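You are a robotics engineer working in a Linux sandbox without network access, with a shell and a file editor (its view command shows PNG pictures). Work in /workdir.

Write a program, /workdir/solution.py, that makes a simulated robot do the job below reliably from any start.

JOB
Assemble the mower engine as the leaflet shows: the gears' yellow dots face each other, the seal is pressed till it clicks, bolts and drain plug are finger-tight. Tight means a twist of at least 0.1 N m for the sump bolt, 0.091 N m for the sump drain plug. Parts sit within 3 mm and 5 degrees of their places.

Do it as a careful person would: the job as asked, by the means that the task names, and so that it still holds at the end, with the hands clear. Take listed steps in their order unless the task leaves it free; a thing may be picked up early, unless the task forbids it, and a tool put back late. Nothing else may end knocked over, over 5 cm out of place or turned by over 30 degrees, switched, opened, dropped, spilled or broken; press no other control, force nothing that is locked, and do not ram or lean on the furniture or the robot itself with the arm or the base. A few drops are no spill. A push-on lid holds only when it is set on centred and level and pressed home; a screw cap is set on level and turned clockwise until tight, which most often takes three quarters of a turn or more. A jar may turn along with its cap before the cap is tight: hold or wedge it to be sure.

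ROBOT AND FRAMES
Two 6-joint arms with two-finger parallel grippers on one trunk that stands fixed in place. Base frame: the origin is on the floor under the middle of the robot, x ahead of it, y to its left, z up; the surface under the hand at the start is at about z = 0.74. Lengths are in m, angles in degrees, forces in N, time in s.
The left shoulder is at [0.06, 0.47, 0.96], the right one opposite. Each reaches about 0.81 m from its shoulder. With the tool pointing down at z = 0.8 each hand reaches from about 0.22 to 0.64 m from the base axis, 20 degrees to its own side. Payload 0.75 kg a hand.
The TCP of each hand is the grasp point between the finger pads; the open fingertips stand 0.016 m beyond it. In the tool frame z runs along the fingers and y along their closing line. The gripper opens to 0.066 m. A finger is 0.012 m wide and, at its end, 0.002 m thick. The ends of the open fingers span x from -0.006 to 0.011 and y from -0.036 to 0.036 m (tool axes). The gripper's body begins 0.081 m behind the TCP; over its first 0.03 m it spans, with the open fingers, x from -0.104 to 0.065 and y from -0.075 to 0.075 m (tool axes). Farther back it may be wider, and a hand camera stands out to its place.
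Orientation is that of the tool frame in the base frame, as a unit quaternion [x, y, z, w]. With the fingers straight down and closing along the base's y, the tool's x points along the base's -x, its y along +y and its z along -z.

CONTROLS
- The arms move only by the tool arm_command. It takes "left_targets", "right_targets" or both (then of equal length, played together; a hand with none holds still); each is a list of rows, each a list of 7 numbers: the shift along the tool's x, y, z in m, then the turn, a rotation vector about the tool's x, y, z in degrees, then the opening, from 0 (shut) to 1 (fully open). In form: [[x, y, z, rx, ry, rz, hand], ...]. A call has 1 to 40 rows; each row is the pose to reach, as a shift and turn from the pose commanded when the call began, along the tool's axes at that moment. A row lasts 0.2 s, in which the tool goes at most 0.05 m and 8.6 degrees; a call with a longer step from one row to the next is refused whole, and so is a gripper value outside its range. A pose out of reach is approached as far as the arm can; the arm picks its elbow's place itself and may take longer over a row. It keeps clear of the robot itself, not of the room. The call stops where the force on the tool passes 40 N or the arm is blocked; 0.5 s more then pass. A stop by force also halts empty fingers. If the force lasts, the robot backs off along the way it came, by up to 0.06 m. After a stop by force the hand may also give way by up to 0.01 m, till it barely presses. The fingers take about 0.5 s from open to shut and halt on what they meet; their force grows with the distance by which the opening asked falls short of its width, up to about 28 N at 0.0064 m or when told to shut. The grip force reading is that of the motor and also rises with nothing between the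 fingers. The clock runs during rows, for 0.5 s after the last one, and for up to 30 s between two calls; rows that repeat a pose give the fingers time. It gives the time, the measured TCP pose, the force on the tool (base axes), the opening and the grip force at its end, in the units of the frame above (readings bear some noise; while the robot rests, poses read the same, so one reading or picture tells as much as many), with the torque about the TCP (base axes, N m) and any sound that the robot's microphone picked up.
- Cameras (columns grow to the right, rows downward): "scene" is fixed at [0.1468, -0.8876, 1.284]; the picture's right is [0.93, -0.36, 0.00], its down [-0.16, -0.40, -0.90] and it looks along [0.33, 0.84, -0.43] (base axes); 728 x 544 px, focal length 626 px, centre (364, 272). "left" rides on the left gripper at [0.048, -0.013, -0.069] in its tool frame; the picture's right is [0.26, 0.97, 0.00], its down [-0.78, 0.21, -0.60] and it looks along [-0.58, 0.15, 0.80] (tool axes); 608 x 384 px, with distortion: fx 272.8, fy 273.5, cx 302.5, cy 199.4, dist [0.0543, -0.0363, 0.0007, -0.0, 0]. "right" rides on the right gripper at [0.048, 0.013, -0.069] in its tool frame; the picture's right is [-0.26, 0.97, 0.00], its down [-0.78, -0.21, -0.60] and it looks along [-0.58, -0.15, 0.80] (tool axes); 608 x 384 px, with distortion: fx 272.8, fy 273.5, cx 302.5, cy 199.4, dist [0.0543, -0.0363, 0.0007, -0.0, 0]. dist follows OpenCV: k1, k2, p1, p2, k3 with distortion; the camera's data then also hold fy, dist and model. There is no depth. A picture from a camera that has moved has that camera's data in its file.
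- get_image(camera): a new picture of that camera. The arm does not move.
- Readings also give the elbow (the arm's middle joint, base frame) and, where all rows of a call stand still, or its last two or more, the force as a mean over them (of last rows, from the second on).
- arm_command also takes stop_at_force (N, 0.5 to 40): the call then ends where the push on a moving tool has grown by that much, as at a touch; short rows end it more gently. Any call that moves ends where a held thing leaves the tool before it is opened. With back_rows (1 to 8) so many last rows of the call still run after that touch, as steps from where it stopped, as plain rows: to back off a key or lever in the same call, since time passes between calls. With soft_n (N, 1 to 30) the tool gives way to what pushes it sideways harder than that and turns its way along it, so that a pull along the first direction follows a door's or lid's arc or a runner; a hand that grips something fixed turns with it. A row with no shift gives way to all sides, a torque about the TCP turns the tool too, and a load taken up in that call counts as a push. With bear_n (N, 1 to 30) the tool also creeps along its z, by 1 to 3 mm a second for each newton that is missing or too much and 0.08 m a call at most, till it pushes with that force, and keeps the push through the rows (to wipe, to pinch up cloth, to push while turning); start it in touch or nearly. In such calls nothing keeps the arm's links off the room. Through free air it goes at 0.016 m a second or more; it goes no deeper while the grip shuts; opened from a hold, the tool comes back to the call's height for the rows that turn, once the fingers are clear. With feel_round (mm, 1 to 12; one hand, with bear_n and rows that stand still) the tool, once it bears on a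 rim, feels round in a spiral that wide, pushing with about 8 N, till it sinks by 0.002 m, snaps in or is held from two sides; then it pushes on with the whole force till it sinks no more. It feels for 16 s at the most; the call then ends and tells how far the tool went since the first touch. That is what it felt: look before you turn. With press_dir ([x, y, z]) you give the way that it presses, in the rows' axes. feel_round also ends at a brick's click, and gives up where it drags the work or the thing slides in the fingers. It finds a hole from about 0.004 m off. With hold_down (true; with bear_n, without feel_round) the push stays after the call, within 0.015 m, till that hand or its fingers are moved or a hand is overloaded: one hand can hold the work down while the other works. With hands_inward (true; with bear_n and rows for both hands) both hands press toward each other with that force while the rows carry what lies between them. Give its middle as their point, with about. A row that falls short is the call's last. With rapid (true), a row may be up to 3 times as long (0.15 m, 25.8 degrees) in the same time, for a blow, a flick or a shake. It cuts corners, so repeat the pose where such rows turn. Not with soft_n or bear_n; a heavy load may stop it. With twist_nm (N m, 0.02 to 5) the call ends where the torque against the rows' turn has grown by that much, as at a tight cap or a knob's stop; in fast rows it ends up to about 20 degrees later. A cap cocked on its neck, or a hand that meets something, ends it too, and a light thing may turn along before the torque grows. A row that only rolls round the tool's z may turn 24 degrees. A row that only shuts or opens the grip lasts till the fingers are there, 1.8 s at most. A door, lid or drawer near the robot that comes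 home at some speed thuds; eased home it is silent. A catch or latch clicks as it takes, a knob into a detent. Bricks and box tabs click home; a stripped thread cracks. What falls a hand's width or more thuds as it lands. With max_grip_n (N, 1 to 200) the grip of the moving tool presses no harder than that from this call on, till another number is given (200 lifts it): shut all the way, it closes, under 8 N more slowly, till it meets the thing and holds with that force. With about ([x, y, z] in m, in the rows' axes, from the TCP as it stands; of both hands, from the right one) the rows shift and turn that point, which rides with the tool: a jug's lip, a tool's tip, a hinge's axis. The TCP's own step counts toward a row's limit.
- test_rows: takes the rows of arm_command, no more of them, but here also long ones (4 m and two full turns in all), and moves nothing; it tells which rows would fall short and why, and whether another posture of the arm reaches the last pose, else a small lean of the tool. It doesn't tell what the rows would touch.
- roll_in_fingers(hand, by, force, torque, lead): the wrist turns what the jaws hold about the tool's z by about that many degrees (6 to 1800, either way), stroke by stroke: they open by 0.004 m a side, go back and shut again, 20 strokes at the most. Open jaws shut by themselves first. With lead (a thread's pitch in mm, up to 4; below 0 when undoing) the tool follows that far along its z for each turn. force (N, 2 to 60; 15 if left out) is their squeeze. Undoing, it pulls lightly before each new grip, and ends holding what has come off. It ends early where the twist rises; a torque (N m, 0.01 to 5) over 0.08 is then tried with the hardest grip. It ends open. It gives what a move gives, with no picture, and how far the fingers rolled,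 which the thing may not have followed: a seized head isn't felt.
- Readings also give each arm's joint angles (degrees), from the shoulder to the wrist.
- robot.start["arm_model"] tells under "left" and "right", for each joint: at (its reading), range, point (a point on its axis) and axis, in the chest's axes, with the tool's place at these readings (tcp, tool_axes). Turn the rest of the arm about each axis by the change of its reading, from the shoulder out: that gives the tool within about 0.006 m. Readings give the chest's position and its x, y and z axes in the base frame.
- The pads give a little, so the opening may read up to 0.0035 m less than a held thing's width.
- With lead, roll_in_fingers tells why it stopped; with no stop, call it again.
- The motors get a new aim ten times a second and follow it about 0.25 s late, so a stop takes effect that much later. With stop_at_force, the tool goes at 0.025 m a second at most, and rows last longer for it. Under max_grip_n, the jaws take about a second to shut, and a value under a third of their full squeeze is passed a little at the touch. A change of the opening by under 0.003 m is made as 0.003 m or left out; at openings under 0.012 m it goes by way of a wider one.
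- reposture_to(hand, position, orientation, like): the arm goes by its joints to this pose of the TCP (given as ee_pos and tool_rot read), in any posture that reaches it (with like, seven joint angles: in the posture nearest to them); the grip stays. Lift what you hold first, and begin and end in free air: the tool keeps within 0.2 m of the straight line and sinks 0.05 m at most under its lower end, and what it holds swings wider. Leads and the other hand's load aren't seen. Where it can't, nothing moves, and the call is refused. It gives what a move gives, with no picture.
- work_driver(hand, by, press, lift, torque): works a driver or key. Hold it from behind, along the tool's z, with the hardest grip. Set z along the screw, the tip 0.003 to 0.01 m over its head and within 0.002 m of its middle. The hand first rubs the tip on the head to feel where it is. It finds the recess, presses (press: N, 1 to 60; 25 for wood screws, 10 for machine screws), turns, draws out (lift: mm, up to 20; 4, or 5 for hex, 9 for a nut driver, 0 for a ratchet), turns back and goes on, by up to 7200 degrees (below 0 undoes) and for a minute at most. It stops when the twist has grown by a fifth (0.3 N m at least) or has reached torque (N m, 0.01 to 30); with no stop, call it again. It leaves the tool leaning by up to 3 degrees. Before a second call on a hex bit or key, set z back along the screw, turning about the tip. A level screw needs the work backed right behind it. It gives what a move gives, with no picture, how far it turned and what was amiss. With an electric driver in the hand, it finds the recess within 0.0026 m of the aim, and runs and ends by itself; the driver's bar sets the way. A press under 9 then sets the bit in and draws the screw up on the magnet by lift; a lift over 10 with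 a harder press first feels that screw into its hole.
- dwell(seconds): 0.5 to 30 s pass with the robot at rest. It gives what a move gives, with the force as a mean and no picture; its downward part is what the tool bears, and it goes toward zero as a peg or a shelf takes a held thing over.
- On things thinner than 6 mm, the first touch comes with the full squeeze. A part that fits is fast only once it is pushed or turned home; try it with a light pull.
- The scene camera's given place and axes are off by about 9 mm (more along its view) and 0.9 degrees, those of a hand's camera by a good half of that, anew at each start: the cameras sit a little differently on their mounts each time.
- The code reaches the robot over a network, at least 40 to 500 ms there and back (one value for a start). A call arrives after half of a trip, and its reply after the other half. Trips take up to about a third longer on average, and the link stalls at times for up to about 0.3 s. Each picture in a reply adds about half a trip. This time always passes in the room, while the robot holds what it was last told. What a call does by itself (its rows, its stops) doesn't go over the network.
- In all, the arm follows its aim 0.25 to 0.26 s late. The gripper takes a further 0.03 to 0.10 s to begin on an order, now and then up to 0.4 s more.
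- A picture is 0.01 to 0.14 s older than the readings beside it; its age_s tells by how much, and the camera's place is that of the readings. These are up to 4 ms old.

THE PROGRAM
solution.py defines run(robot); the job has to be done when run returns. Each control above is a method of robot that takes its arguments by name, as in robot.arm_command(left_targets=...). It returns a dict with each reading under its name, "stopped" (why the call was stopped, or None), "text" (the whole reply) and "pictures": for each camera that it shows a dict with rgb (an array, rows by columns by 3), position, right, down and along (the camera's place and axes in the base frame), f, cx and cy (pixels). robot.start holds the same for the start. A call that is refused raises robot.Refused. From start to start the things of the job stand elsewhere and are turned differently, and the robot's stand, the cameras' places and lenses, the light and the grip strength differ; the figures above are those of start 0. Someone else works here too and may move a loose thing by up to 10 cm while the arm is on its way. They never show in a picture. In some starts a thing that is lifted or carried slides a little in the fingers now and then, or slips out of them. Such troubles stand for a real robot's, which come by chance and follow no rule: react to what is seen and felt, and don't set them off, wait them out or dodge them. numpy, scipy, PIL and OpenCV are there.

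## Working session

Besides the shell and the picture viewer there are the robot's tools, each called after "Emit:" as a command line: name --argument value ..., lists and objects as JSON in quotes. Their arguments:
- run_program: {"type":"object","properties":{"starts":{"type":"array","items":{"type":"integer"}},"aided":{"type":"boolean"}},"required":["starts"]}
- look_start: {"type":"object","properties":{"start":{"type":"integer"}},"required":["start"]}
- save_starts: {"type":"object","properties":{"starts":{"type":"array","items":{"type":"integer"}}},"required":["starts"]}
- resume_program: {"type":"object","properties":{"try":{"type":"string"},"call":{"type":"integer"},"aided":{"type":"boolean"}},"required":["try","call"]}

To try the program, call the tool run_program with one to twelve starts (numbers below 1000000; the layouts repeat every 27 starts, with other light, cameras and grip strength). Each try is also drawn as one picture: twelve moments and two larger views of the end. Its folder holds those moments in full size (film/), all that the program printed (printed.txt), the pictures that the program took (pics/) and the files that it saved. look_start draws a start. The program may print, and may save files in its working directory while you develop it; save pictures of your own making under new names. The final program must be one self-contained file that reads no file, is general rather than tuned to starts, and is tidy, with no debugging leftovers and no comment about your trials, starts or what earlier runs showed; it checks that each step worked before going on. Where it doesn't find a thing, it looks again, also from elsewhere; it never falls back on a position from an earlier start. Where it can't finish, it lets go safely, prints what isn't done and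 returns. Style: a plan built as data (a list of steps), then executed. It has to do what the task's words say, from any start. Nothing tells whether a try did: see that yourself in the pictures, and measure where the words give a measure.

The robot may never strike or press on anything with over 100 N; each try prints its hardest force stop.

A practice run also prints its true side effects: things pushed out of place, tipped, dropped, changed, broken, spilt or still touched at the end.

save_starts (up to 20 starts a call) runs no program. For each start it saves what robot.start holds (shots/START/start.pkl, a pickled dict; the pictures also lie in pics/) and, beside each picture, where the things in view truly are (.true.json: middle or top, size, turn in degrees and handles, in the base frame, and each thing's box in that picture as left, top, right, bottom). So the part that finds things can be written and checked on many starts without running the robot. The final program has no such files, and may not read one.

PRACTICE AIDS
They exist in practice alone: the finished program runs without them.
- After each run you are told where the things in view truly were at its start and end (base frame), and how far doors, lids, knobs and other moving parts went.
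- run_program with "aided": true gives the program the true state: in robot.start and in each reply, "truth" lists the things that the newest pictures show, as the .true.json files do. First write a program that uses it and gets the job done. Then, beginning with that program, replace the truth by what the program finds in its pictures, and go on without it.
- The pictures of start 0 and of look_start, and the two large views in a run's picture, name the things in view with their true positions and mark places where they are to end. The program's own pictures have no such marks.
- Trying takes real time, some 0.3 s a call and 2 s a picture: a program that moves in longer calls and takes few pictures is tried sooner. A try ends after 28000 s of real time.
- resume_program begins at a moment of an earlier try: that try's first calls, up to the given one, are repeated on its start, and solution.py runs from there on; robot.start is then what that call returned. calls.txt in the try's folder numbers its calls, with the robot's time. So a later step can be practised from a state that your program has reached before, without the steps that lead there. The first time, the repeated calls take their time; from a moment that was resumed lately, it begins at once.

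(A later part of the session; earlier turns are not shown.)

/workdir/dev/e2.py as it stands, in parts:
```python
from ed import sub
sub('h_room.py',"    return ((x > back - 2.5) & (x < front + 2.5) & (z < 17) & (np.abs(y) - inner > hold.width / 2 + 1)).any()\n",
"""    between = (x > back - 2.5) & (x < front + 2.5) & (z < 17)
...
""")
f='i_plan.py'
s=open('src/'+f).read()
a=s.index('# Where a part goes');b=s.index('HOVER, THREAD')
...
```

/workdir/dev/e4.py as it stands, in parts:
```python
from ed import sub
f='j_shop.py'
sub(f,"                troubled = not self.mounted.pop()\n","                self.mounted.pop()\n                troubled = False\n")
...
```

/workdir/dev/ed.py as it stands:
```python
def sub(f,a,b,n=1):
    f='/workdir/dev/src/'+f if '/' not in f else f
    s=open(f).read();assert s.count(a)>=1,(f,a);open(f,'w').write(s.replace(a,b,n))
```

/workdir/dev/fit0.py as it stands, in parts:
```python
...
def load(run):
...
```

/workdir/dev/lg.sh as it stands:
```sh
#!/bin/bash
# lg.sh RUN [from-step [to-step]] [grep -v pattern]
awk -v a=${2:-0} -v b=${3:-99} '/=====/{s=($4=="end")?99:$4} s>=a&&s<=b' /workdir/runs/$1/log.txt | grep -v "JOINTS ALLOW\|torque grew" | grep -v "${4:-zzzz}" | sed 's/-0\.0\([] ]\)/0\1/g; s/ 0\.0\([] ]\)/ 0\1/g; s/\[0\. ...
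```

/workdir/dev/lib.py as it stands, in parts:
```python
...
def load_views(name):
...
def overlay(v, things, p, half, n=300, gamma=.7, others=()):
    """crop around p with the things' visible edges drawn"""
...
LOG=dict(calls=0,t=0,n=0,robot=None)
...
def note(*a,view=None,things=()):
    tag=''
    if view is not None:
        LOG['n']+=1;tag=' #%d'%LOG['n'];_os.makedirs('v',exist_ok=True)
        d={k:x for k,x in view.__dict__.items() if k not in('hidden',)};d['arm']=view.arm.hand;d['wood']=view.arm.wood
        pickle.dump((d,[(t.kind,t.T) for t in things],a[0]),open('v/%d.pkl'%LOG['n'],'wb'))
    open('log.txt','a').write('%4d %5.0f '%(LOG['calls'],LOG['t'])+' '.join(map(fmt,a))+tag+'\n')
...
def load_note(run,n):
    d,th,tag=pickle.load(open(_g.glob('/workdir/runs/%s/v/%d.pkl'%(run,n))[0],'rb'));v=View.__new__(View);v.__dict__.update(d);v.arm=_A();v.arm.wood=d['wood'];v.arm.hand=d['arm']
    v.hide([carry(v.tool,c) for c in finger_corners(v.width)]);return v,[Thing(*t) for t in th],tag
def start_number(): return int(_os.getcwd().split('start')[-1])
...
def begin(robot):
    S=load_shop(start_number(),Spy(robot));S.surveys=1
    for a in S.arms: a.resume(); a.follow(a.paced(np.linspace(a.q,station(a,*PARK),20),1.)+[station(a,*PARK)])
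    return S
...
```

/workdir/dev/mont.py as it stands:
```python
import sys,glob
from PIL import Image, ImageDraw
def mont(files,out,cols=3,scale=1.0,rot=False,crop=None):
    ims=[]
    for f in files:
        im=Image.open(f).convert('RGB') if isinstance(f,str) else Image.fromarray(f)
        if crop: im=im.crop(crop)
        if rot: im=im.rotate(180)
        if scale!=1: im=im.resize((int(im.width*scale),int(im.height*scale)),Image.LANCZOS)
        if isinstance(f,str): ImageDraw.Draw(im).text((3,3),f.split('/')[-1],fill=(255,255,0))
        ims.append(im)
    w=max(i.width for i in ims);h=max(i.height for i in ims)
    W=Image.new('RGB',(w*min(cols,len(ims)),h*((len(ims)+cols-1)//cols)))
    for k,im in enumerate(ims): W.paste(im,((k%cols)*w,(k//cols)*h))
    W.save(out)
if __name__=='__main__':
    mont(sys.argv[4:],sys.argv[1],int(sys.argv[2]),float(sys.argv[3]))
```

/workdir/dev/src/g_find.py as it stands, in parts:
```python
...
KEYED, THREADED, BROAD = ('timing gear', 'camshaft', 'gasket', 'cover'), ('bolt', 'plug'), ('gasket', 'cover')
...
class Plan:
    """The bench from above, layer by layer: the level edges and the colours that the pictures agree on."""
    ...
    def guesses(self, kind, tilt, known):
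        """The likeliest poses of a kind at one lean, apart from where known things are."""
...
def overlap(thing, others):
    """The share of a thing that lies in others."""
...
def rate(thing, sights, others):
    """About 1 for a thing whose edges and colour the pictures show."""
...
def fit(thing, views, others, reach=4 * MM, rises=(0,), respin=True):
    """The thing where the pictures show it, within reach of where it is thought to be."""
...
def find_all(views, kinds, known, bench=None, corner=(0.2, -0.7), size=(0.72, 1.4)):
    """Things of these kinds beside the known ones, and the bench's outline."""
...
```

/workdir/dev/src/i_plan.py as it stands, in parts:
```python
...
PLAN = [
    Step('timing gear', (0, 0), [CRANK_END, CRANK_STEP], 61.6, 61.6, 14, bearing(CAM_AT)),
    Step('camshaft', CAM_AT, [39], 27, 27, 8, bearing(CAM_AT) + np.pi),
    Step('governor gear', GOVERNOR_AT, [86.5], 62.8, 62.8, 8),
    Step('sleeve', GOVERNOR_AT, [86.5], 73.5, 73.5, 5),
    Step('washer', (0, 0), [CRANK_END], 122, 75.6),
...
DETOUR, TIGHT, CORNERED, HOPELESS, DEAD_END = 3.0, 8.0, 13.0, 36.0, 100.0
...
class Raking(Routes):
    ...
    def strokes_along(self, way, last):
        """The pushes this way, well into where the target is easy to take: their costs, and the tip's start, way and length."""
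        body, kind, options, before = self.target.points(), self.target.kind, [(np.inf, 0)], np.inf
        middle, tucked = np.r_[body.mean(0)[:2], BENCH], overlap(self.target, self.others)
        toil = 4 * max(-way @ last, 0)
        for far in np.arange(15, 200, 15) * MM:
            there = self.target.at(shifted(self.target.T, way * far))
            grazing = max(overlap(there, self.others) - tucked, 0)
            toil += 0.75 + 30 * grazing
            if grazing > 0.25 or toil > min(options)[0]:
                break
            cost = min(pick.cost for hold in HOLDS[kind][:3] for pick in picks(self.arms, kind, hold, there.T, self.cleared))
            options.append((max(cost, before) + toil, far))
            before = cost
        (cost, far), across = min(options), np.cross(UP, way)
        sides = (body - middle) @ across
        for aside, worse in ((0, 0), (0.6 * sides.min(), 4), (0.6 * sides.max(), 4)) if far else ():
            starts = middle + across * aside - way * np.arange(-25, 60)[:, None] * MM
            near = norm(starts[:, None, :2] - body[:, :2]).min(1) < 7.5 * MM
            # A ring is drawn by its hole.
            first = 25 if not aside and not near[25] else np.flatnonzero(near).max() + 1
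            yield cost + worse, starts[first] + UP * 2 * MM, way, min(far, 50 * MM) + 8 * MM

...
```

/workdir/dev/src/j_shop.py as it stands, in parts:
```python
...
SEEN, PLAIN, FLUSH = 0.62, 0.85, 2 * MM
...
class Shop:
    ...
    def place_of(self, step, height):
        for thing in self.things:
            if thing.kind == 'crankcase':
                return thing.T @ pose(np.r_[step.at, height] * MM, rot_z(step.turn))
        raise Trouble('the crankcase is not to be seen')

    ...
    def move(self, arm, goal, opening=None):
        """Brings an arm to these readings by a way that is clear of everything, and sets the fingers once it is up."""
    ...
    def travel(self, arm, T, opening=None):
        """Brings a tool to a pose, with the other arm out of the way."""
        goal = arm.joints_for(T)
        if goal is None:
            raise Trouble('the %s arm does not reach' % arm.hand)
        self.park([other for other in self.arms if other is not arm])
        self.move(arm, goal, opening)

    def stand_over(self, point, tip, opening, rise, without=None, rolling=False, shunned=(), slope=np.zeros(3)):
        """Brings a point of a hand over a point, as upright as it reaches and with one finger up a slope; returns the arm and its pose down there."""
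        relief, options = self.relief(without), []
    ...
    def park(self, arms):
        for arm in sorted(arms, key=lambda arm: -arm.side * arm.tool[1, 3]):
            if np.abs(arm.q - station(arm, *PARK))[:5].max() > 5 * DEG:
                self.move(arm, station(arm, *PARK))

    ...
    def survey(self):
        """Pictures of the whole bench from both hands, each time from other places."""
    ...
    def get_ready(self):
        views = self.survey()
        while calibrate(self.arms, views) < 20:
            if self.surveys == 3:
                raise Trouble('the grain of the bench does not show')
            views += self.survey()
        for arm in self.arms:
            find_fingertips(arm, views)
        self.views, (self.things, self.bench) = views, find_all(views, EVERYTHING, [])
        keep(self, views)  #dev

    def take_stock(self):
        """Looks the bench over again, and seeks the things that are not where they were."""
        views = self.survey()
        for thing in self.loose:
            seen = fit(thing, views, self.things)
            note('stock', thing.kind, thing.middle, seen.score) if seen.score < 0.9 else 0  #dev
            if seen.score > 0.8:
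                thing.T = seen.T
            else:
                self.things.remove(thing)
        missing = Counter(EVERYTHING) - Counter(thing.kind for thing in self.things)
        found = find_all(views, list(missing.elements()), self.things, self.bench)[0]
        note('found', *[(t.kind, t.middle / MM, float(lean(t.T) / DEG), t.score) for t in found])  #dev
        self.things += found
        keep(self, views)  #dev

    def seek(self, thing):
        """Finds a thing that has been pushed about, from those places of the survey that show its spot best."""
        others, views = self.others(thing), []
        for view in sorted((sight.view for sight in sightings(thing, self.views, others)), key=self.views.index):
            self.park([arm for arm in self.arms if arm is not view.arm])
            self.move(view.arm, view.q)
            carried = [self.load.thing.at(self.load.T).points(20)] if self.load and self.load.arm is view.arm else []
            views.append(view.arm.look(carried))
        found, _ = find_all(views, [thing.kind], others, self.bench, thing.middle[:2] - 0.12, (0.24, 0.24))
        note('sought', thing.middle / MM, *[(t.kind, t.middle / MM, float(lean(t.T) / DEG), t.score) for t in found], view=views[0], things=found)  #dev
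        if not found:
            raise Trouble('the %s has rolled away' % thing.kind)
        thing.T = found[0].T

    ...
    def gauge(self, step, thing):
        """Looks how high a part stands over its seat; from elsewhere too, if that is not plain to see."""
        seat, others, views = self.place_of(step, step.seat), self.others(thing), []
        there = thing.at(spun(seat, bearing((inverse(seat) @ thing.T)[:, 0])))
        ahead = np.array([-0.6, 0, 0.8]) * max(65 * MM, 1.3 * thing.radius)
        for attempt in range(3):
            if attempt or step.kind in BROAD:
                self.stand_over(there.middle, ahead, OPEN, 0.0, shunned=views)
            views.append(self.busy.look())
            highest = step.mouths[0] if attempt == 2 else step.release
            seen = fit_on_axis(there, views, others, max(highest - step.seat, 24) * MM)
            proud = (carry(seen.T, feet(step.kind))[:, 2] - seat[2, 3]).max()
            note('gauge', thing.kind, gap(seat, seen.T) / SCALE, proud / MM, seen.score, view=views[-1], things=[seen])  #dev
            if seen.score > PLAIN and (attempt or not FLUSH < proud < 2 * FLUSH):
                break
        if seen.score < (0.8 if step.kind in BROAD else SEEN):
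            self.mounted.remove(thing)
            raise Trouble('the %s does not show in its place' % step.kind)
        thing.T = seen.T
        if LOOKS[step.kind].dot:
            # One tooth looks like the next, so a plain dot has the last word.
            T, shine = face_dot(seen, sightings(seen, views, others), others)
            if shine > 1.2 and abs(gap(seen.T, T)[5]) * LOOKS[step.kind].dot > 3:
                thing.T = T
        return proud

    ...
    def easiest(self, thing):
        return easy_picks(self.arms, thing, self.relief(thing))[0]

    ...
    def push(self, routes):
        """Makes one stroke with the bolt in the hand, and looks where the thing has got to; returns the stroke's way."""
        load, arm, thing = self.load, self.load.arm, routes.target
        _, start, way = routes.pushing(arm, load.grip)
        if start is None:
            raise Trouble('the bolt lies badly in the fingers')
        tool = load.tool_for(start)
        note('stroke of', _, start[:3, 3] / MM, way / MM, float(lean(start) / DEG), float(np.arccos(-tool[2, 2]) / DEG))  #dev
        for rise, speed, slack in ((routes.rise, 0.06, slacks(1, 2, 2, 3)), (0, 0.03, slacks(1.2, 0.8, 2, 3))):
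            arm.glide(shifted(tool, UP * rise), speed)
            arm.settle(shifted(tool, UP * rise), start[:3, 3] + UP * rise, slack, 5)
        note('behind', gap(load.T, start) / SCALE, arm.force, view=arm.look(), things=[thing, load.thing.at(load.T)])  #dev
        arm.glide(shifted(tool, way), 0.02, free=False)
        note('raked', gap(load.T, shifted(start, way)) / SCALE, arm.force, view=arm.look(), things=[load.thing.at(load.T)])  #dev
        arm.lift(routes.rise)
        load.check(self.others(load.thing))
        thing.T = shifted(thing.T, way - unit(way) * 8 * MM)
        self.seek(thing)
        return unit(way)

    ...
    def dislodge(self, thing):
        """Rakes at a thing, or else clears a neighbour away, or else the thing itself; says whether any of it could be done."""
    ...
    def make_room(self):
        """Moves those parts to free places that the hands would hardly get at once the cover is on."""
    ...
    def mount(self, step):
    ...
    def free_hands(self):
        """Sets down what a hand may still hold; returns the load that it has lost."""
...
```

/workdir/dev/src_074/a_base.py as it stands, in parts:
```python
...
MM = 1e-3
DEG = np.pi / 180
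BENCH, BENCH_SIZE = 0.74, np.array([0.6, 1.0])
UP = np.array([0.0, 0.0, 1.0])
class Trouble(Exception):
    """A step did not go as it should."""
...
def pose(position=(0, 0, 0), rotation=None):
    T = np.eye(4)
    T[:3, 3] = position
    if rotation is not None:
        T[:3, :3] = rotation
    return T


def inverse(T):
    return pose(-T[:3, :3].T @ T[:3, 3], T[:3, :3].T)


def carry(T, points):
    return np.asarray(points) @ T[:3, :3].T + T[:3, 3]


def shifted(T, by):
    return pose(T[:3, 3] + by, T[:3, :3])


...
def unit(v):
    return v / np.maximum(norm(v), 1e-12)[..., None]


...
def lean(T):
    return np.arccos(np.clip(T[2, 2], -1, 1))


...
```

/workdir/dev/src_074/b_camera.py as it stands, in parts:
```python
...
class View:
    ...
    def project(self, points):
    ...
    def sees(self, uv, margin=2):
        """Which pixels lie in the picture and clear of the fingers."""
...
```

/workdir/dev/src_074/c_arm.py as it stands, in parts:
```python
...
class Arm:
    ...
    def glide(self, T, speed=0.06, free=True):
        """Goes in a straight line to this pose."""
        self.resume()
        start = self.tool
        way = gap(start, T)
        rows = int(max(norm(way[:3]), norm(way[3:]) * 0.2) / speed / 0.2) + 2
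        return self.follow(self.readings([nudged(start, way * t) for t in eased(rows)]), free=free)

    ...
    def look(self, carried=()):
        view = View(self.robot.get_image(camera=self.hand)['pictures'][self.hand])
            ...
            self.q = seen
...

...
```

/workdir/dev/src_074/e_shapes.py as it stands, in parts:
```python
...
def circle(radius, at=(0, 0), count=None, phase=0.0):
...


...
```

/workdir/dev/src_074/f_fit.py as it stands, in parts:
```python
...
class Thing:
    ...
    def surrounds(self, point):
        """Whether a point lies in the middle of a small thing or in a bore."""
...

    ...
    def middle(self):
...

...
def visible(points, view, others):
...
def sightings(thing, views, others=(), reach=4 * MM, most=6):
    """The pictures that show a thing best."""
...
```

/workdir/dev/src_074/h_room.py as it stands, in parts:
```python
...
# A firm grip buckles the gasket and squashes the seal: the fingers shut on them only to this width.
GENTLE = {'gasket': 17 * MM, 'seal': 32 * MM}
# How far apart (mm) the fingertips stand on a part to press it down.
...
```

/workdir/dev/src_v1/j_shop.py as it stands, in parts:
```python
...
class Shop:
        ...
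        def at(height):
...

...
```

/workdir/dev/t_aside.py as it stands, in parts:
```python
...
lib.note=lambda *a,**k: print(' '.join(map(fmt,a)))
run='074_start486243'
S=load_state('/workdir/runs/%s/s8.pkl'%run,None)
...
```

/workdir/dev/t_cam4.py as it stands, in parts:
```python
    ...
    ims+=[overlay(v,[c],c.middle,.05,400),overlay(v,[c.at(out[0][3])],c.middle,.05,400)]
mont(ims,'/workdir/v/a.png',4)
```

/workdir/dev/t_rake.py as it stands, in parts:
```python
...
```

```bash
cd /workdir/dev; awk '/^--- 32[89] /{p=1} /^--- 332/{p=0} p' ../runs/074_start646535/texts.txt | grep -v "right_\|chest\|elbow\|gripper\|finger\|torque" | cut -c1-500; W=200 ./lg.sh 074_start646535 5 5 | tail -12; cat ../runs/07[14]*/texts.txt | grep -v "^---\|^left_\|^right_\|^chest\|^t: \|joints allow\|^$" | sed 's/[-0-9.]\+/N/g' | cut -c1-330 | sort | uniq -c | sort -rn | head -20
```

```text
--- 328 arm_command
t: 587.6
left_ee_pos: [0.4008, 0.2333, 0.8457]
left_tool_rot: [0.325, 0.945, 0.024, -0.003]
left_contact_force: [-1.8, 2.1, 28.3]
left_joint angles: [36.0, 22.7, 0.0, 101.5, -3.1, 57.0, -0.3]
left joints allow a turn about the tool's z of: [170.0, -170.0]
--- 329 arm_command
t: 589.9
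left_ee_pos: [0.4007, 0.2335, 0.8458]
left_tool_rot: [0.326, 0.945, 0.024, -0.003]
left_contact_force: [1.5, -0.5, 4.8]
left_joint angles: [36.0, 22.6, 0.0, 101.5, -3.0, 57.0, -0.4]
left joints allow a turn about the tool's z of: [170.0, -170.0]
--- 330 arm_command
t: 591.4
left_ee_pos: [0.4077, 0.228, 0.8643]
left_tool_rot: [0.326, 0.945, 0.017, 0.02]
left_contact_force: [-0.5, 0.4, -3.5]
left_joint angles: [36.0, 20.7, 0.0, 100.6, -3.1, 57.1, -0.5]
left joints allow a turn about the tool's z of: [170.0, -170.0]
--- 331 arm_command
t: 593.4
left_ee_pos: [0.4078, 0.2299, 0.9414]
left_tool_rot: [0.319, 0.947, 0.016, 0.036]
left_contact_force: [-0.4, 0.1, -3.4]
left_joint angles: [36.0, 13.3, 0.0, 95.6, -3.3, 67.8, -0.1]
left joints allow a turn about the tool's z of: [170.0, -170.0]
320 bear 14 [0.3 -0.3 14.4 0.2 0.3 -0.2] [2.7 -1.6 16.3]
321 bear 14 [0.5 -0.1 11.8 0.4 0.4 -0.2] [2.0 -2.3 15.0]
322 bear 14 [0.3 0.1 9.0 0.3 0.4 -0.1] [3.2 -1.7 15.4]
323 bear 14 [0.5 0 5.7 0.3 0.3 0] [4.3 -3.6 16.0]
324 bear 14 [0.3 -0.2 3.2 0.3 0.4 -0.1] [2.4 -0.9 19.4]
325 bear 14 [0.4 -0.2 3.0 0.3 0.3 -0.1] [-1.0 1.2 26.3]
326 bear 17 [0.2 -0.3 3.1 0.3 0.2 -0.1] [0.3 0.9 27.9]
327 bear 20 [0.3 -0.2 3.3 0.2 0.2 -0.1] [-3.7 3.7 30.4]
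328 bear 23 [-0.2 0.2 3.1 0.1 0.3 0] [-1.8 2.1 28.3]
329 bear 26 [-0.3 0.3 3.2 0.1 0.3 -0.1] [1.5 -0.5 4.8]
329 pressed [-0.3 0.3 0.2 0.1 0.3 -0.1] [1.5 -0.5 4.8]
332 gauge bearing [-0.6 -0.3 0.5 0 0 -29.9] 0.50 1.07 #53
   3827 stops so far: N, the hardest at N N
    128 stopped in row N (left hand): the torque grew by the amount asked; the commanded pose is now the measured one
     26 stopped in row N (right hand): the torque grew by the amount asked; the commanded pose is now the measured one
     23 the left wrist leant on something, up to N N
     16 stopped in row N (left hand): the force on the tool passed its limit at N N (the readings are from after the stop); the commanded pose is now the measured one
     15 heard: snap
      7 stopped in row N (right hand): the held thing left the tool; the commanded pose is now the measured one
      3 stopped in row N (left hand): the held thing left the tool; the commanded pose is now the measured one
      1 stopped in row N (right hand): the force on the tool passed its limit at N N (the readings are from after the stop); the commanded pose is now the measured one
      1 left hand out of reach, approached as far as the arm can: row N (row N: joint N at its end (N is at the shoulder); short by N m and N degrees)
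```

```bash
cd /workdir/dev; export OMP_NUM_THREADS=1; ls ../runs/074_start646535/ | tr '\n' ' '; python - <<'E'
from ed import sub
sub('j_shop.py',"""        self.park([other for other in self.arms if other is not arm])
        self.move(arm, goal, opening)
""","""        self.park([other for other in self.arms if other is not arm])
        # A hard push may have reset the commanded pose unannounced.
        arm.sure = False
        self.move(arm, goal, opening)
""")
from lib import *
ims=[]
for k in (1,4):
    A,V,D=load_views('/workdir/runs/074_start646535/survey%d.pkl'%k)
    K=[Thing(*t) for t in pickle.load(open('/workdir/runs/074_start646535/known%d.pkl'%k,'rb'))[0]]
    p=np.array([.57,.235,.75])
    V=[v for v in V if v.sees(v.project(p[None]),4)[0]]
    V.sort(key=lambda v:-visible(p+np.array([[x,y,0] for x in(-.01,0,.01) for y in np.arange(-.03,.04,.01)]),v,K).mean())
    for v in V[:6]:
        im=np.ascontiguousarray(overlay(v,[],p,.085,330));cv2.putText(im,'%d %s'%(k,(v.eye*1000).round()),(3,12),0,.45,(255,255,0));ims.append(im)
mont(ims,'/workdir/v/a.png',4)
print([(t.kind,(t.middle*1000).round()) for t in K if t.kind in('crankcase','leaflet')])
E
```

```text
calls.txt film film.png known1.pkl known2.pkl known3.pkl known4.pkl known5.pkl known6.pkl known7.pkl log.txt pics printed.txt s0.pkl s1.pkl s10.pkl s11.pkl s12.pkl s13.pkl s14.pkl s15.pkl s16.pkl s17.pkl s2.pkl s3.pkl s4.pkl s5.pkl s6.pkl s7.pkl s8.pkl s9.pkl solution.py survey1.pkl survey2.pkl survey3.pkl survey4.pkl survey5.pkl survey6.pkl survey7.pkl texts.txt trace.txt v [('crankcase', array([432., 206., 813.])), ('leaflet', array([714., 137., 869.]))]
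```

View /workdir/v/a.png

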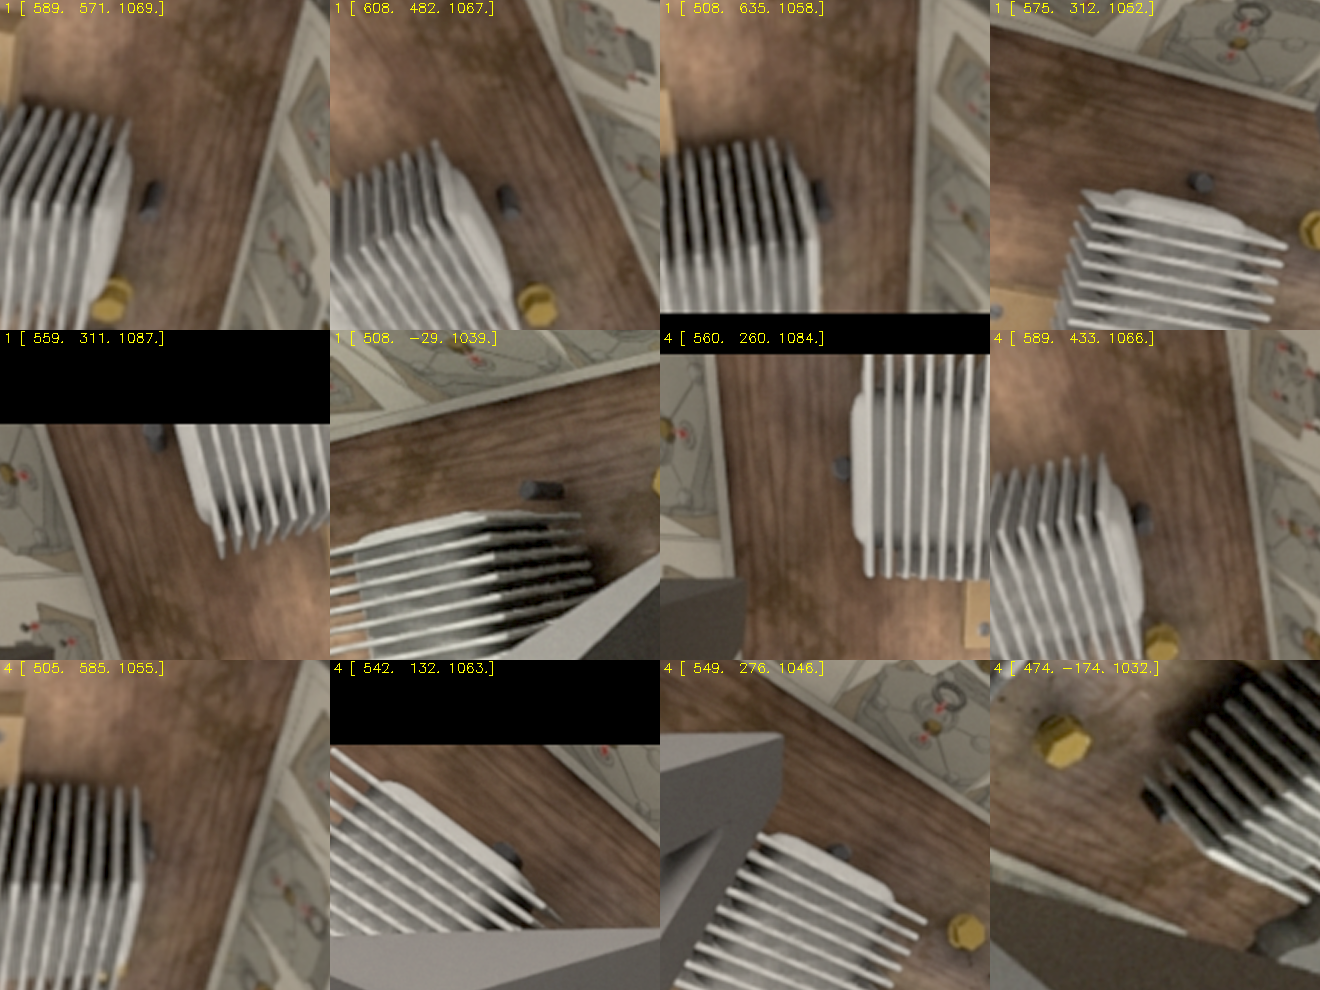

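```bash
cd /workdir/dev; sed -n 1,75p src/b_camera.py; cat src/d_survey.py; grep -n "def crankcase" -A32 src/e_shapes.py; sed -n 1,110p src/e_shapes.py | grep -n "def \|cloud"
```

```text
# ---------------------------------------------------------------------------- cameras

class View:
    """A picture with its camera's lens and pose."""

    def __init__(self, picture):
        self.rgb = np.ascontiguousarray(picture['rgb'], np.uint8)
        u, _, vt = np.linalg.svd(np.c_[picture['right'], picture['down'], picture['along']])
        self.T = pose(picture['position'], u @ vt)
        self.focal = np.array([picture['f'], picture.get('fy', picture['f'])], float) * 1.0027
        self.centre = np.array([picture['cx'] - 0.5, picture['cy']], float)
        self.dist = np.array(picture.get('dist', np.zeros(5)), float)
        self.arm = self.q = self.tool = self.width = self.hidden = None

    @property
    def eye(self):
        return self.T[:3, 3]

    def project(self, points):
        c = (points - self.eye) @ self.T[:3, :3]
        z = np.maximum(c[..., 2], 1e-4)
        x, y = np.clip(c[..., 0] / z, -6, 6), np.clip(c[..., 1] / z, -6, 6)
        k1, k2, p1, p2, _ = self.dist
        r2 = np.minimum(x * x + y * y, 2.2)
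        k = 1 + r2 * (k1 + k2 * r2)
        return np.stack([x * k + 2 * p1 * x * y + p2 * (r2 + 2 * x * x),
                         y * k + 2 * p2 * x * y + p1 * (r2 + 2 * y * y)], -1) * self.focal + self.centre

    def hide(self, bodies, margin=3):
        """Marks the pixels that these convex bodies, given by their corners, cover."""
        self.hidden = np.zeros(self.rgb.shape[:2], np.uint8)
        for corners in bodies:
            between = corners[:, None, None] + (corners[None] - corners[:, None])[:, :, None] * np.linspace(0, 1, 7)[:, None]
            ahead = between[(between - self.eye) @ self.T[:3, 2] > 0.01]
            cv2.fillConvexPoly(self.hidden, cv2.convexHull(np.round(self.project(ahead)).astype(np.int32)), 1)
        self.hidden = cv2.dilate(self.hidden, np.ones((2 * margin + 1,) * 2, np.uint8))

    def sees(self, uv, margin=2):
        """Which pixels lie in the picture and clear of the fingers."""
        rows, cols = self.rgb.shape[:2]
        u, v = uv[..., 0], uv[..., 1]
        inside = (u > margin) & (v > margin) & (u < cols - 1 - margin) & (v < rows - 1 - margin)
        if self.hidden is not None:
            inside &= self.hidden[np.clip(v + 0.5, 0, rows - 1).astype(int), np.clip(u + 0.5, 0, cols - 1).astype(int)] == 0
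        return inside

    def tint(self, rgb):
        """Brightness and chroma against those of the bench."""
        return log_colour(rgb) - self.arm.wood

    def plan_view(self, corner, shape, cell, height=BENCH):
        """The picture laid on a level plane, rows along x and columns along y, and where it is valid."""
        grid = np.empty((*shape, 3), np.float32)
        grid[..., 0] = (corner[0] + np.arange(shape[0]) * cell)[:, None]
        grid[..., 1] = (corner[1] + np.arange(shape[1]) * cell)[None]
        grid[..., 2] = height
        uv = self.project(grid).astype(np.float32)
        return cv2.remap(self.rgb, uv[..., 0], uv[..., 1], cv2.INTER_LINEAR), self.sees(uv)


def sample(image, uv):
    """The image's values at subpixel places."""
    flat = np.asarray(uv, np.float32).reshape(-1, 2)
    count = len(flat)
    flat = np.vstack([flat, np.zeros((-count % 512 if count else 512, 2), np.float32)]).reshape(-1, 512, 2)
    values = cv2.remap(image, flat, None, cv2.INTER_LINEAR, borderMode=cv2.BORDER_REPLICATE)
    return values.reshape(-1, *image.shape[2:])[:count].reshape(*uv.shape[:-1], *image.shape[2:])


def log_colour(rgb):
    """Logs of the ratios of red to green and of green to blue, and of the brightness."""
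    return np.log(np.asarray(rgb, np.float32) + 4) @ np.array([[1, 0, 0.3], [-1, 1, 0.5], [0, -1, 0.2]], np.float32)


# ---------------------------------------------------------------------------- calibration


# ---------------------------------------------------------------------------- survey

# Where the right hand looks from (x, y, z, heading, pitch); the left one mirrors it.
SURVEY = [(0.31, -0.48, 0.97, -160, -35), (0.58, -0.60, 0.99, -170, -35), (0.56, -0.34, 1.00, -60, -15),
          (0.37, 0.00, 0.94, -80, -20), (0.32, -0.29, 0.93, -60, -35), (0.31, -0.17, 0.95, 10, -25),
          (0.57, -0.18, 0.99, 60, 20), (0.60, -0.55, 0.99, 90, -15), (0.60, -0.46, 0.99, 130, -15),
          (0.51, -0.61, 0.98, 110, -15), (0.32, -0.59, 0.93, 30, -35), (0.31, -0.49, 0.94, 90, -35),
          (0.58, -0.30, 0.97, 180, -35), (0.57, -0.11, 0.95, 180, -35), (0.59, -0.16, 0.99, 170, -35),
          (0.50, -0.01, 0.95, 180, -35), (0.43, -0.03, 0.97, 170, -35)]
PARK = (0.33, -0.52, 1.03, 0, 0)


def station(arm, x, y, z, heading, pitch):
    return arm.chain.backward(pose([x, y * arm.side, z], tool_axes(heading * arm.side * DEG, pitch * DEG)))
182:def crankcase():
183-    shape = flange(16, RIM, True).prism(box(-93, 99, -127, 81), 0, 16, shown='').prism(belt(WALL, 0), 16, 20, shown='')
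184-    shape.prism(box(57, 165, -32, 32), 0, 66, shown='').prism(box(87, 154, -44, 44), 0, 71, shown='')
185-    shape.prism(belt([(-3, 0, 38), (22, 0, 18)], 0), 20, 58, shown='')
186-    shape.lathe([(0, 58), (15, 58), (15, 61.6), (11, 61.6), (11, 117.9), (9, 119.9), (9, 142.9), (6.9, 146), (0, 146)])
187-    shape.lathe(tube(7.15, 12.2, 20, 39), CAM_AT)
188-    shape.lathe([(0, 20), (8, 20), (8, 62.8), (3, 62.8), (3, 84.5), (2, 86.5), (0, 86.5)], GOVERNOR_AT)
189-    for at in DOWELS_AT + BOLTS_AT:
190-        shape.bore(5.2 if at in DOWELS_AT else 4.25, at, RIM, 58)
191-    return shape.done()
192-
193-
194-def gasket():
195-    shape = flange(0, 1.8, True)
196-    for at in DOWELS_AT + BOLTS_AT:
197-        shape.bore(5.6 if at in DOWELS_AT else 4.8, at, 1.8)
198-    return shape.done()
199-
200-
201-def cover():
202-    shape = flange(0, 24.7, False, 'top foot').lathe(tube(0, 10, 24.7, 32.6), CAM_AT).lathe(tube(0, 11.3, 24.7, 30.3), PLUG_AT)
203-    shape.lathe([(0, 24.7), (23, 24.7), (23, 40.2), (18.3, 40.2), (17.7, 34.5), (0, 34.5)])
204-    for at in BOLTS_AT:
205-        shape.bore(4.47, at, 24.7)
206-    return shape.bore(11.4, (0, 0), 34.5).bore(6.15, PLUG_AT, 30.3).done()
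207-
208-
209-def camshaft_stem():
210-    return Shape(43).lathe([(0, 0), (4.7, 0), (7, 3), (7, 14), (0, 14)]).lathe(tube(0, 9, 14, 37), shown=False)
211-
212-
213-def camshaft():
214-    shape = camshaft_stem().lathe(tube(0, 39, 37, 47), shown=False)
5:def circle(radius, at=(0, 0), count=None, phase=0.0):
10:def box(x0, x1, y0, y1):
14:def teeth(count, pitch_radius, phase=0.0):
19:def belt(wheels, grown):
30:    def __init__(self, reach):
38:    def covered(self, outline):
43:    def line(self, outline, z, outward=0.0, upward=1.0):
57:    def lathe(self, profile, at=(0, 0), shown=True):
76:    def prism(self, outline, z0, z1, shown='top'):
88:    def cut(self, outline, mouth, floor=-1e3):
93:    def bore(self, radius, at, mouth, floor=-1e3):
96:    def done(self):
108:        self.cloud = np.vstack([np.c_[self.grid[solid], (self.bottom + t * (self.top - self.bottom))[solid]] for t in layers]) * MM
```

```bash
cd /workdir/dev; export OMP_NUM_THREADS=1; cat > t_hid.py <<'E'
from lib import *
import lib
lib.report=lambda k,c,F: print(k,[((t.middle*1000).round(),round(lean(t.T)/DEG),round(t.score,2)) for t in F[:4]])
A,V,D=load_views('/workdir/runs/074_start646535/survey4.pkl')
K,bench=pickle.load(open('/workdir/runs/074_start646535/known4.pkl','rb'));K=[Thing(*t) for t in K]
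C=[t for t in K if t.kind=='crankcase'][0];print(C.T)
for y in (.21,.22,.23,.24):
    t=fit(Thing('dowel',pose([.558,y,BENCH])),V,K,8*MM);print(t.middle*1000,t.score,overlap(t,K),carry(inverse(C.T),t.middle)*1000)
t0=time.time();find_all(V,['dowel'],K,bench,np.array([.566,.26])-.12,(.24,.24));print(time.time()-t0)
E
python t_hid.py; cat t_rake4.py
```

```text
[[ 1.   -0.    0.    0.4 ]
 [ 0.    1.    0.    0.23]
 [ 0.    0.    1.    0.74]
 [ 0.    0.    0.    1.  ]]
[550.  206.8 750. ] 0.0 0.9703703703703703 [153.99 -22.9    9.62]
[550.  223.2 750. ] 0.0 0.9703703703703703 [154.03  -6.5    9.62]
[550.  231.6 750. ] 0.0 0.9703703703703703 [154.05   1.9    9.62]
[550.  236.8 750. ] 0.0 0.9703703703703703 [154.06   7.1    9.62]
dowel [(array([531., 147., 745.]), 90, np.float64(0.28)), (array([526., 164., 742.]), 92, np.float64(0.23)), (array([519., 154., 743.]), 91, np.float64(0.22)), (array([514., 165., 745.]), 90, np.float64(0.22))]
10.7937490940094
from t_rake import *
n,i=int(sys.argv[1]),int(sys.argv[2]);kind=sys.argv[3]
S=state(n,i)
t=max([t for t in S.loose if t.kind.startswith(kind)],key=lambda t:S.easiest(t).cost)
print(t.kind,t.middle/MM,S.easiest(t).cost,'engine',S.place_of(PLAN[0],0)[:2,3]/MM,bearing(S.place_of(PLAN[4],0)[:,0])/DEG,'in engine',carry(inverse(S.place_of(PLAN[4],0)),t.middle)/MM)
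b=min([o for o in S.loose if o.kind=='bolt' and o is not t],key=lambda b:S.easiest(b).cost)
R=Raking(S,b,t,np.zeros(3));all_=R.strokes
table=grips('bolt',R.hold)[:,0]
for s in all_[:14]:
    R.strokes=[s];out=[]
    for arm in S.arms:
        c=[(R.pushing(arm,g)[0],k) for k,g in enumerate(table) if k in (8,9,10,18,19,20)]
        c,k=min(c);out.append('%s %.1f pitch %d'%(arm.hand,c,(k-14)*10))
    graze=[overlap(t.at(shifted(t.T,s[2]*f*MM)),R.others) for f in (0,15,30,45,60)]
    print(fmt((s[0],s[1]/MM,s[2]*s[3]/MM)),*out,np.round(graze,2))
```

```bash
cd /workdir/dev; export OMP_NUM_THREADS=1; cat > t_hid.py <<'E'
from lib import *
import lib
lib.report=lambda k,c,F: print(k,[((t.middle*1000).round(),round(lean(t.T)/DEG),round(t.score,2)) for t in F[:4]])
for n in (4,5,6,7):
  A,V,D=load_views('/workdir/runs/074_start646535/survey%d.pkl'%n)
  K,bench=pickle.load(open('/workdir/runs/074_start646535/known%d.pkl'%n,'rb'));K=[Thing(*t) for t in K]
  C=[t for t in K if t.kind=='crankcase'][0]
  R=[];t0=time.time()
  for x in np.arange(.558,.572,.002):
    for y in np.arange(.205,.24,.002):
      t=Thing('dowel',pose([x,y,BENCH]));s=sightings(t,V,K);R.append((round(rate(t,s,K),2),round(x*1000),round(y*1000),len(s),round(overlap(t,K),2)))
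  print(n,[tuple(map(float,r)) for r in sorted(R)[::-1][:5]],time.time()-t0)
  _,x,y,_,_=max(R)
  for r in (1,2,4):
    t=fit(Thing('dowel',pose([x*MM,y*MM,BENCH])),V,K,r*MM);print(r,t.middle*1000,t.score)
  P=Plan(V,np.array([.566,.26])-.12,(.24,.24));print([(g.middle[:2]*1000).round() for g in itertools.islice(P.guesses('dowel',0,K),21)])
E
python t_hid.py
```

```text
4 [(0.8, 562.0, 223.0, 5.0, 0.43), (0.78, 560.0, 223.0, 3.0, 0.75), (0.67, 558.0, 223.0, 2.0, 0.97), (0.65, 560.0, 225.0, 3.0, 0.75), (0.65, 558.0, 235.0, 2.0, 0.97)] 2.30446720123291
1 [559.96 222.92 750.04] 0.781933458972502
2 [559.96 222.92 750.04] 0.781933458972502
4 [559.96 222.92 750.04] 0.781933458972502
[array([485., 299.]), array([621., 301.]), array([622., 312.]), array([622., 340.]), array([620., 144.]), array([621., 277.]), array([620., 264.]), array([620., 185.]), array([621., 240.]), array([620., 161.]), array([620., 216.]), array([620., 226.]), array([554., 141.]), array([475., 269.]), array([501., 143.]), array([503., 170.]), array([519., 142.]), array([490., 142.]), array([490., 154.]), array([528., 162.]), array([540., 143.])]
5 [(0.68, 562.0, 223.0, 3.0, 0.43), (0.6, 560.0, 223.0, 3.0, 0.75), (0.59, 560.0, 225.0, 3.0, 0.75), (0.58, 558.0, 223.0, 3.0, 0.97), (0.56, 560.0, 221.0, 3.0, 0.75)] 1.7676146030426025
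1 [560.93 222.85 750.05] 0.6457986672256918
2 [560.93 222.85 750.05] 0.6457986672256918
4 [560.93 222.85 750.05] 0.6457986672256918
[array([485., 299.]), array([623., 343.]), array([623., 311.]), array([623., 276.]), array([621., 144.]), array([624., 263.]), array([623., 183.]), array([623., 213.]), array([623., 162.]), array([623., 240.]), array([623., 199.]), array([521., 144.]), array([491., 156.]), array([506., 280.]), array([530., 143.]), array([541., 142.]), array([464., 278.]), array([522., 159.]), array([485., 366.]), array([491., 143.]), array([501., 146.])]
6 [(0.76, 562.0, 223.0, 6.0, 0.43), (0.75, 560.0, 223.0, 6.0, 0.75), (0.67, 560.0, 221.0, 6.0, 0.75), (0.66, 560.0, 225.0, 6.0, 0.75), (0.63, 562.0, 221.0, 6.0, 0.43)] 2.4280991554260254
1 [560.05 222.67 749.9 ] 0.7503020617488884
2 [560.05 222.67 749.9 ] 0.7503020617488884
4 [560.05 222.67 749.9 ] 0.7503020617488884
[array([485., 299.]), array([622., 310.]), array([623., 342.]), array([621., 144.]), array([622., 276.]), array([624., 183.]), array([621., 264.]), array([621., 161.]), array([620., 213.]), array([621., 241.]), array([621., 228.]), array([532., 165.]), array([528., 144.]), array([504., 161.]), array([486., 364.]), array([581., 308.]), array([507., 144.]), array([521., 160.]), array([515., 144.]), array([545., 144.]), array([557., 339.])]
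7 [(0.83, 560.0, 223.0, 6.0, 0.75), (0.76, 560.0, 225.0, 6.0, 0.75), (0.73, 560.0, 221.0, 6.0, 0.75), (0.69, 558.0, 223.0, 5.0, 0.97), (0.68, 560.0, 227.0, 6.0, 0.75)] 2.4210221767425537
1 [559.86 222.57 749.91] 0.824348615283516
2 [559.86 222.57 749.91] 0.824348615283516
4 [559.86 222.57 749.91] 0.824348615283516
[array([485., 299.]), array([622., 306.]), array([621., 297.]), array([622., 341.]), array([620., 144.]), array([622., 276.]), array([621., 263.]), array([624., 183.]), array([620., 213.]), array([476., 178.]), array([621., 239.]), array([621., 161.]), array([620., 226.]), array([533., 173.]), array([528., 143.]), array([542., 144.]), array([527., 155.]), array([488., 321.]), array([500., 143.]), array([516., 169.]), array([507., 144.])]
```

```bash
cd /workdir/dev; export OMP_NUM_THREADS=1; python - <<'E'
from lib import *
K,bench=pickle.load(open('/workdir/runs/074_start646535/known4.pkl','rb'));K=[Thing(*t) for t in K]
C=[t for t in K if t.kind=='crankcase'][0];ims=[]
for n in (84,85,83,86):
    v,th,_=load_note('074_start646535',n);im=np.ascontiguousarray(np.clip(255*(v.rgb/150)**.7,0,255).astype(np.uint8));print(carry(inverse(C.T),v.eye)*1000)
    for x,w,col in((154,44,(0,255,0)),(165,32,(255,0,255))):
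      for z in (0,10,20,40,66):
        P=carry(C.T,np.array([(x,y,z) for y in np.arange(-w,w+1,4)])*MM);uv=v.project(P)
        for u in uv:
            if abs(u).max()<3000: cv2.circle(im,tuple(int(a) for a in u),1,col,-1)
        u=uv[len(uv)//2]
        if abs(u).max()<3000: cv2.putText(im,str(z),tuple(int(a) for a in u),0,.4,col)
    ims.append(im)
for n in (78,80):
    v,th,_=load_note('074_start486243',n);ims.append(np.ascontiguousarray(np.clip(255*(v.rgb/150)**.6,0,255).astype(np.uint8)))
mont(ims[:2]+ims[4:],'/workdir/v/a.png',2)
E
```

```text
[137.95 -26.61  87.  ]
[138.1   29.71  86.52]
[145.79 -46.59 121.71]
[139.27  30.08 115.54]
```

View /workdir/v/a.png

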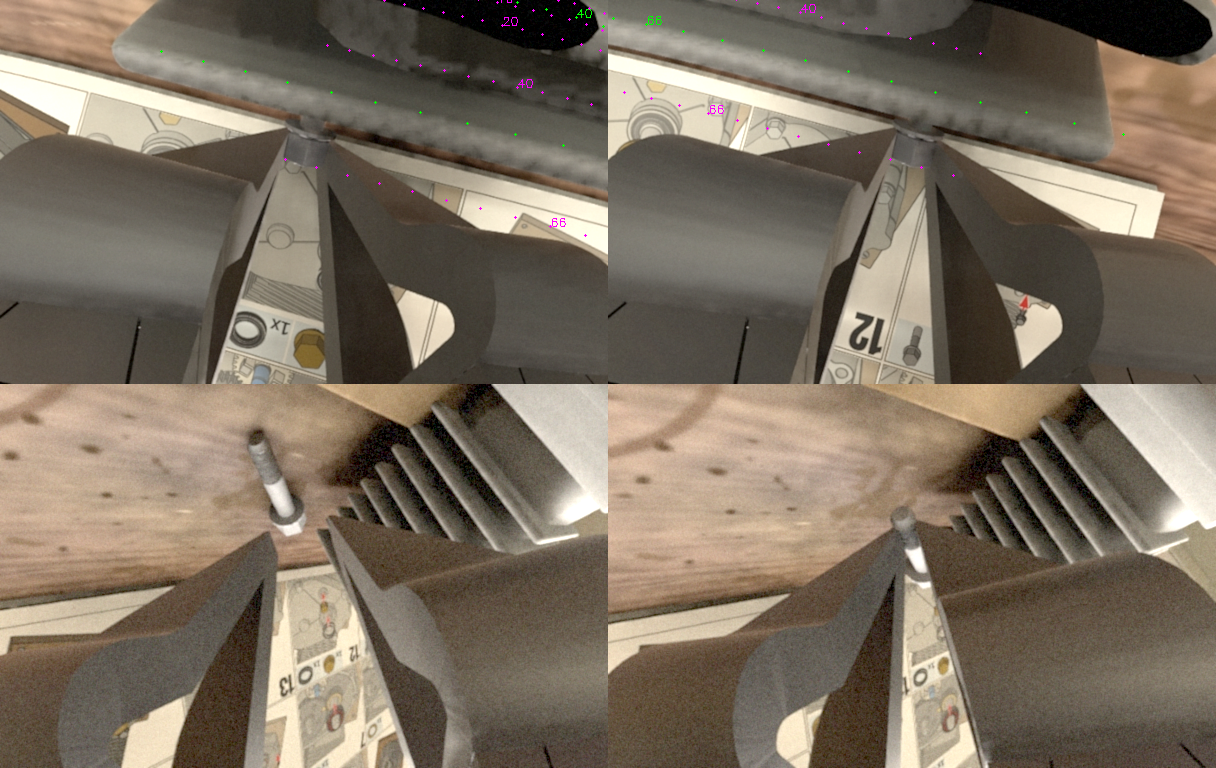

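```bash
cd /workdir/dev; export OMP_NUM_THREADS=1; grep -H " gauge " ../runs/07[14]_*/log.txt ../runs/064_*/log.txt | awk '$(NF-2)<-2.2 && $(NF-1)>0.6' | cut -c9-140; python - <<'E'
from ed import sub
sub('j_shop.py',"""        views = self.survey()
        for thing in self.loose:
            seen = fit(thing, views, self.things)
""","""        views, faint = self.survey(), []
        for thing in self.loose:
            seen = fit(thing, views, self.things)
""")
sub('j_shop.py',"""                self.things.remove(thing)
        missing =""","""                self.things.remove(thing)
                faint += [seen] * int(seen.score > SEEN)
        missing =""")
sub('j_shop.py',"""        self.things += found
        keep""","""        for thing in sorted(found + faint, key=lambda thing: -thing.score):
            if missing[thing.kind] and not any(other.surrounds(thing.middle) for other in self.loose if other.kind == thing.kind):
                missing[thing.kind] -= 1
                self.things.append(thing)
        keep""")
sub('j_shop.py',"""    def seek(self, thing):
        \"\"\"Finds a thing that has been pushed about, from those places of the survey that show its spot best.\"\"\"
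""","""    def seek(self, thing, trail=()):
        \"\"\"Finds a thing that has been pushed about, from those places of the survey that show its spot best.\"\"\"
""")
sub('j_shop.py',"""        note('sought', thing.middle / MM, *[(t.kind, t.middle / MM, float(lean(t.T) / DEG), t.score) for t in found], view=views[0], things=found)  #dev
        if not found:
            raise Trouble('the %s has rolled away' % thing.kind)
""","""        if not any(seen.score > PLAIN for seen in found):
            # It may have stayed behind, half hidden.
            found += [Thing(thing.kind, T, rate(thing.at(T), sightings(thing.at(T), views, others), others)) for T in trail]
        found = sorted((seen for seen in found if seen.score > SEEN), key=lambda seen: -seen.score)
        note('sought', thing.middle / MM, *[(t.kind, t.middle / MM, float(lean(t.T) / DEG), t.score) for t in found[:2]], view=views[0], things=found[:1])  #dev
        if not found:
            raise Trouble('the %s has rolled away' % thing.kind)
""")
sub('j_shop.py',"""        arm.glide(shifted(tool, way), 0.02, free=False)
""","""        across = np.cross(UP, unit(way))
        if thing.kind in ('dowel', 'sleeve') and abs(start[:3, 2] @ across) > 0.5:
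            # A thin round thing would glance off the tip, so the slanting shank goes behind it.
            tool = shifted(tool, across * ((thing.middle - carry(start, UP * 7 * MM)) @ across))
            arm.glide(tool, 0.02, free=False)
        arm.glide(shifted(tool, way), 0.02, free=False)
""")
sub('j_shop.py',"""        thing.T = shifted(thing.T, way - unit(way) * 8 * MM)
        self.seek(thing)
""","""        trail = [shifted(thing.T, way * t + across * aside * MM) for t in np.linspace(0, 1, 25) for aside in range(-10, 11, 2)]
        thing.T = shifted(thing.T, way - unit(way) * 8 * MM)
        self.seek(thing, trail)
""")
sub('i_plan.py',"for aside, worse in ((0, 0), (0.6 * sides.min(), 4), (0.6 * sides.max(), 4)) if far else ():","for aside, worse in ((0, 0), (0.6 * sides.min(initial=-10 * MM), 4), (0.6 * sides.max(initial=10 * MM), 4)) if far else ():")
E
sed -n 1,30p t_rake.py; grep -n "def take_stock" -A22 src/j_shop.py
```

```text
074_start646535/log.txt: 917  1570 gauge dowel [-0.1 0.0 -3.7 0.0 -0.0 -0.0] -3.72 0.63 #92
074_start646535/log.txt: 930  1590 gauge dowel [-0.7 0.2 -7.0 -0.0 -0.0 -0.0] -6.99 1.28 #93
064_start128/log.txt:1005  1929 gauge washer [-0.9 -0.2 -3.1 -0.0 -0.0 16.1] -3.11 1.04 #68
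064_start128/log.txt:1094  2071 gauge bearing [-0.4 -0.0 -2.5 0.0 -0.1 -120.1] -2.47 1.06 #81
064_start134/log.txt: 317   539 gauge sleeve [-0.0 0.1 -2.5 -0.0 0.0 169.9] -2.52 1.09 #31
064_start134/log.txt: 576   925 gauge dowel [-0.1 -0.7 -6.0 0.0 -0.0 5.2] -5.99 0.79 #71
from lib import *
def state(n,upto):
    S=load_shop(n)
    for st in PLAN[:upto]:
        c=[t for t in S.loose if t.kind==st.kind]
        if c: c[0].T=S.place_of(st,st.seat);S.mounted.append(c[0])
    return S
if __name__=='__main__':
  for n in map(int,sys.argv[1:]):
    out=[];t0=time.time()
    for i in (0,1,2,3,4,5,6,8):
        S=state(n,i)
        for t in S.loose:
            if (t.kind==PLAN[i].kind and i<8) or (i==8 and t.kind not in BROAD):
                if any(rests_on(o,t) for o in S.loose): continue
                c=S.easiest(t).cost;c2=c
                if i==8: c2=easy_picks(S.arms,t,Relief(S.others(t)+[Thing(s.kind,S.place_of(s,s.seat)) for s in PLAN[9:14]]))[0].cost
                if max(c,c2)>8.5: out.append('%s(%.2f,%.2f) %.0f/%.0f'%(t.kind[:4],*t.middle[:2],c,c2))
    print('L%d'%(n%27),n,' '.join(out),flush=True)
253:    def take_stock(self):
254-        """Looks the bench over again, and seeks the things that are not where they were."""
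255-        views, faint = self.survey(), []
256-        for thing in self.loose:
257-            seen = fit(thing, views, self.things)
258-            note('stock', thing.kind, thing.middle, seen.score) if seen.score < 0.9 else 0  #dev
259-            if seen.score > 0.8:
260-                thing.T = seen.T
261-            else:
262-                self.things.remove(thing)
263-                faint += [seen] * int(seen.score > SEEN)
264-        missing = Counter(EVERYTHING) - Counter(thing.kind for thing in self.things)
265-        found = find_all(views, list(missing.elements()), self.things, self.bench)[0]
266-        note('found', *[(t.kind, t.middle / MM, float(lean(t.T) / DEG), t.score) for t in found])  #dev
267-        for thing in sorted(found + faint, key=lambda thing: -thing.score):
268-            if missing[thing.kind] and not any(other.surrounds(thing.middle) for other in self.loose if other.kind == thing.kind):
269-                missing[thing.kind] -= 1
270-                self.things.append(thing)
271-        keep(self, views)  #dev
272-
273-    def seek(self, thing, trail=()):
274-        """Finds a thing that has been pushed about, from those places of the survey that show its spot best."""
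275-        others, views = self.others(thing), []
```

```bash
cd /workdir/dev; export OMP_NUM_THREADS=1; python - <<'E'
from ed import sub
sub('j_shop.py',"""            note('gauge', thing.kind""","""            # An empty hole may look like a part that lies too deep.
            seen.score *= proud > -2 * FLUSH
            note('gauge', thing.kind""")
sub('h_room.py',"'seal': 32 * MM}","'seal': 31 * MM}")
E
cat >> lib.py <<'E'
def fix_test(robot):
    import traceback
    S=begin(robot);LOG['cap']=420;n=start_number()%27
    try:
        note('===== 0 room')
        if n==20: S.dislodge(max([t for t in S.loose if t.kind=='dowel'],key=lambda t:S.easiest(t).cost))
        elif n==0: S.make_room()
        S.free_hands();note('left',*[(t.kind,t.middle/MM,S.easiest(t).cost) for t in S.loose if t.kind not in BROAD and (t.kind=='dowel' or S.easiest(t).cost>6)])
    except Exception as e: note('FAIL',traceback.format_exc()[-700:]);S.free_hands()
    try: note('===== 1 seal');S.mount(PLAN[15]);note('on',view=S.busy.look(),things=S.mounted[-1:])
    except Exception as e: note('FAIL',traceback.format_exc()[-700:])
E
cat sol.sh; ./sol.sh "fix_test(robot)"
```

```text
#!/bin/bash
# sol.sh 'python body of run'
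cat > /workdir/solution.py <<X
import sys; sys.path.insert(0,'/workdir/dev')
import os; os.environ['OMP_NUM_THREADS']=os.environ['OPENBLAS_NUM_THREADS']='1'
from lib import *
def run(robot):
    $1
X
```

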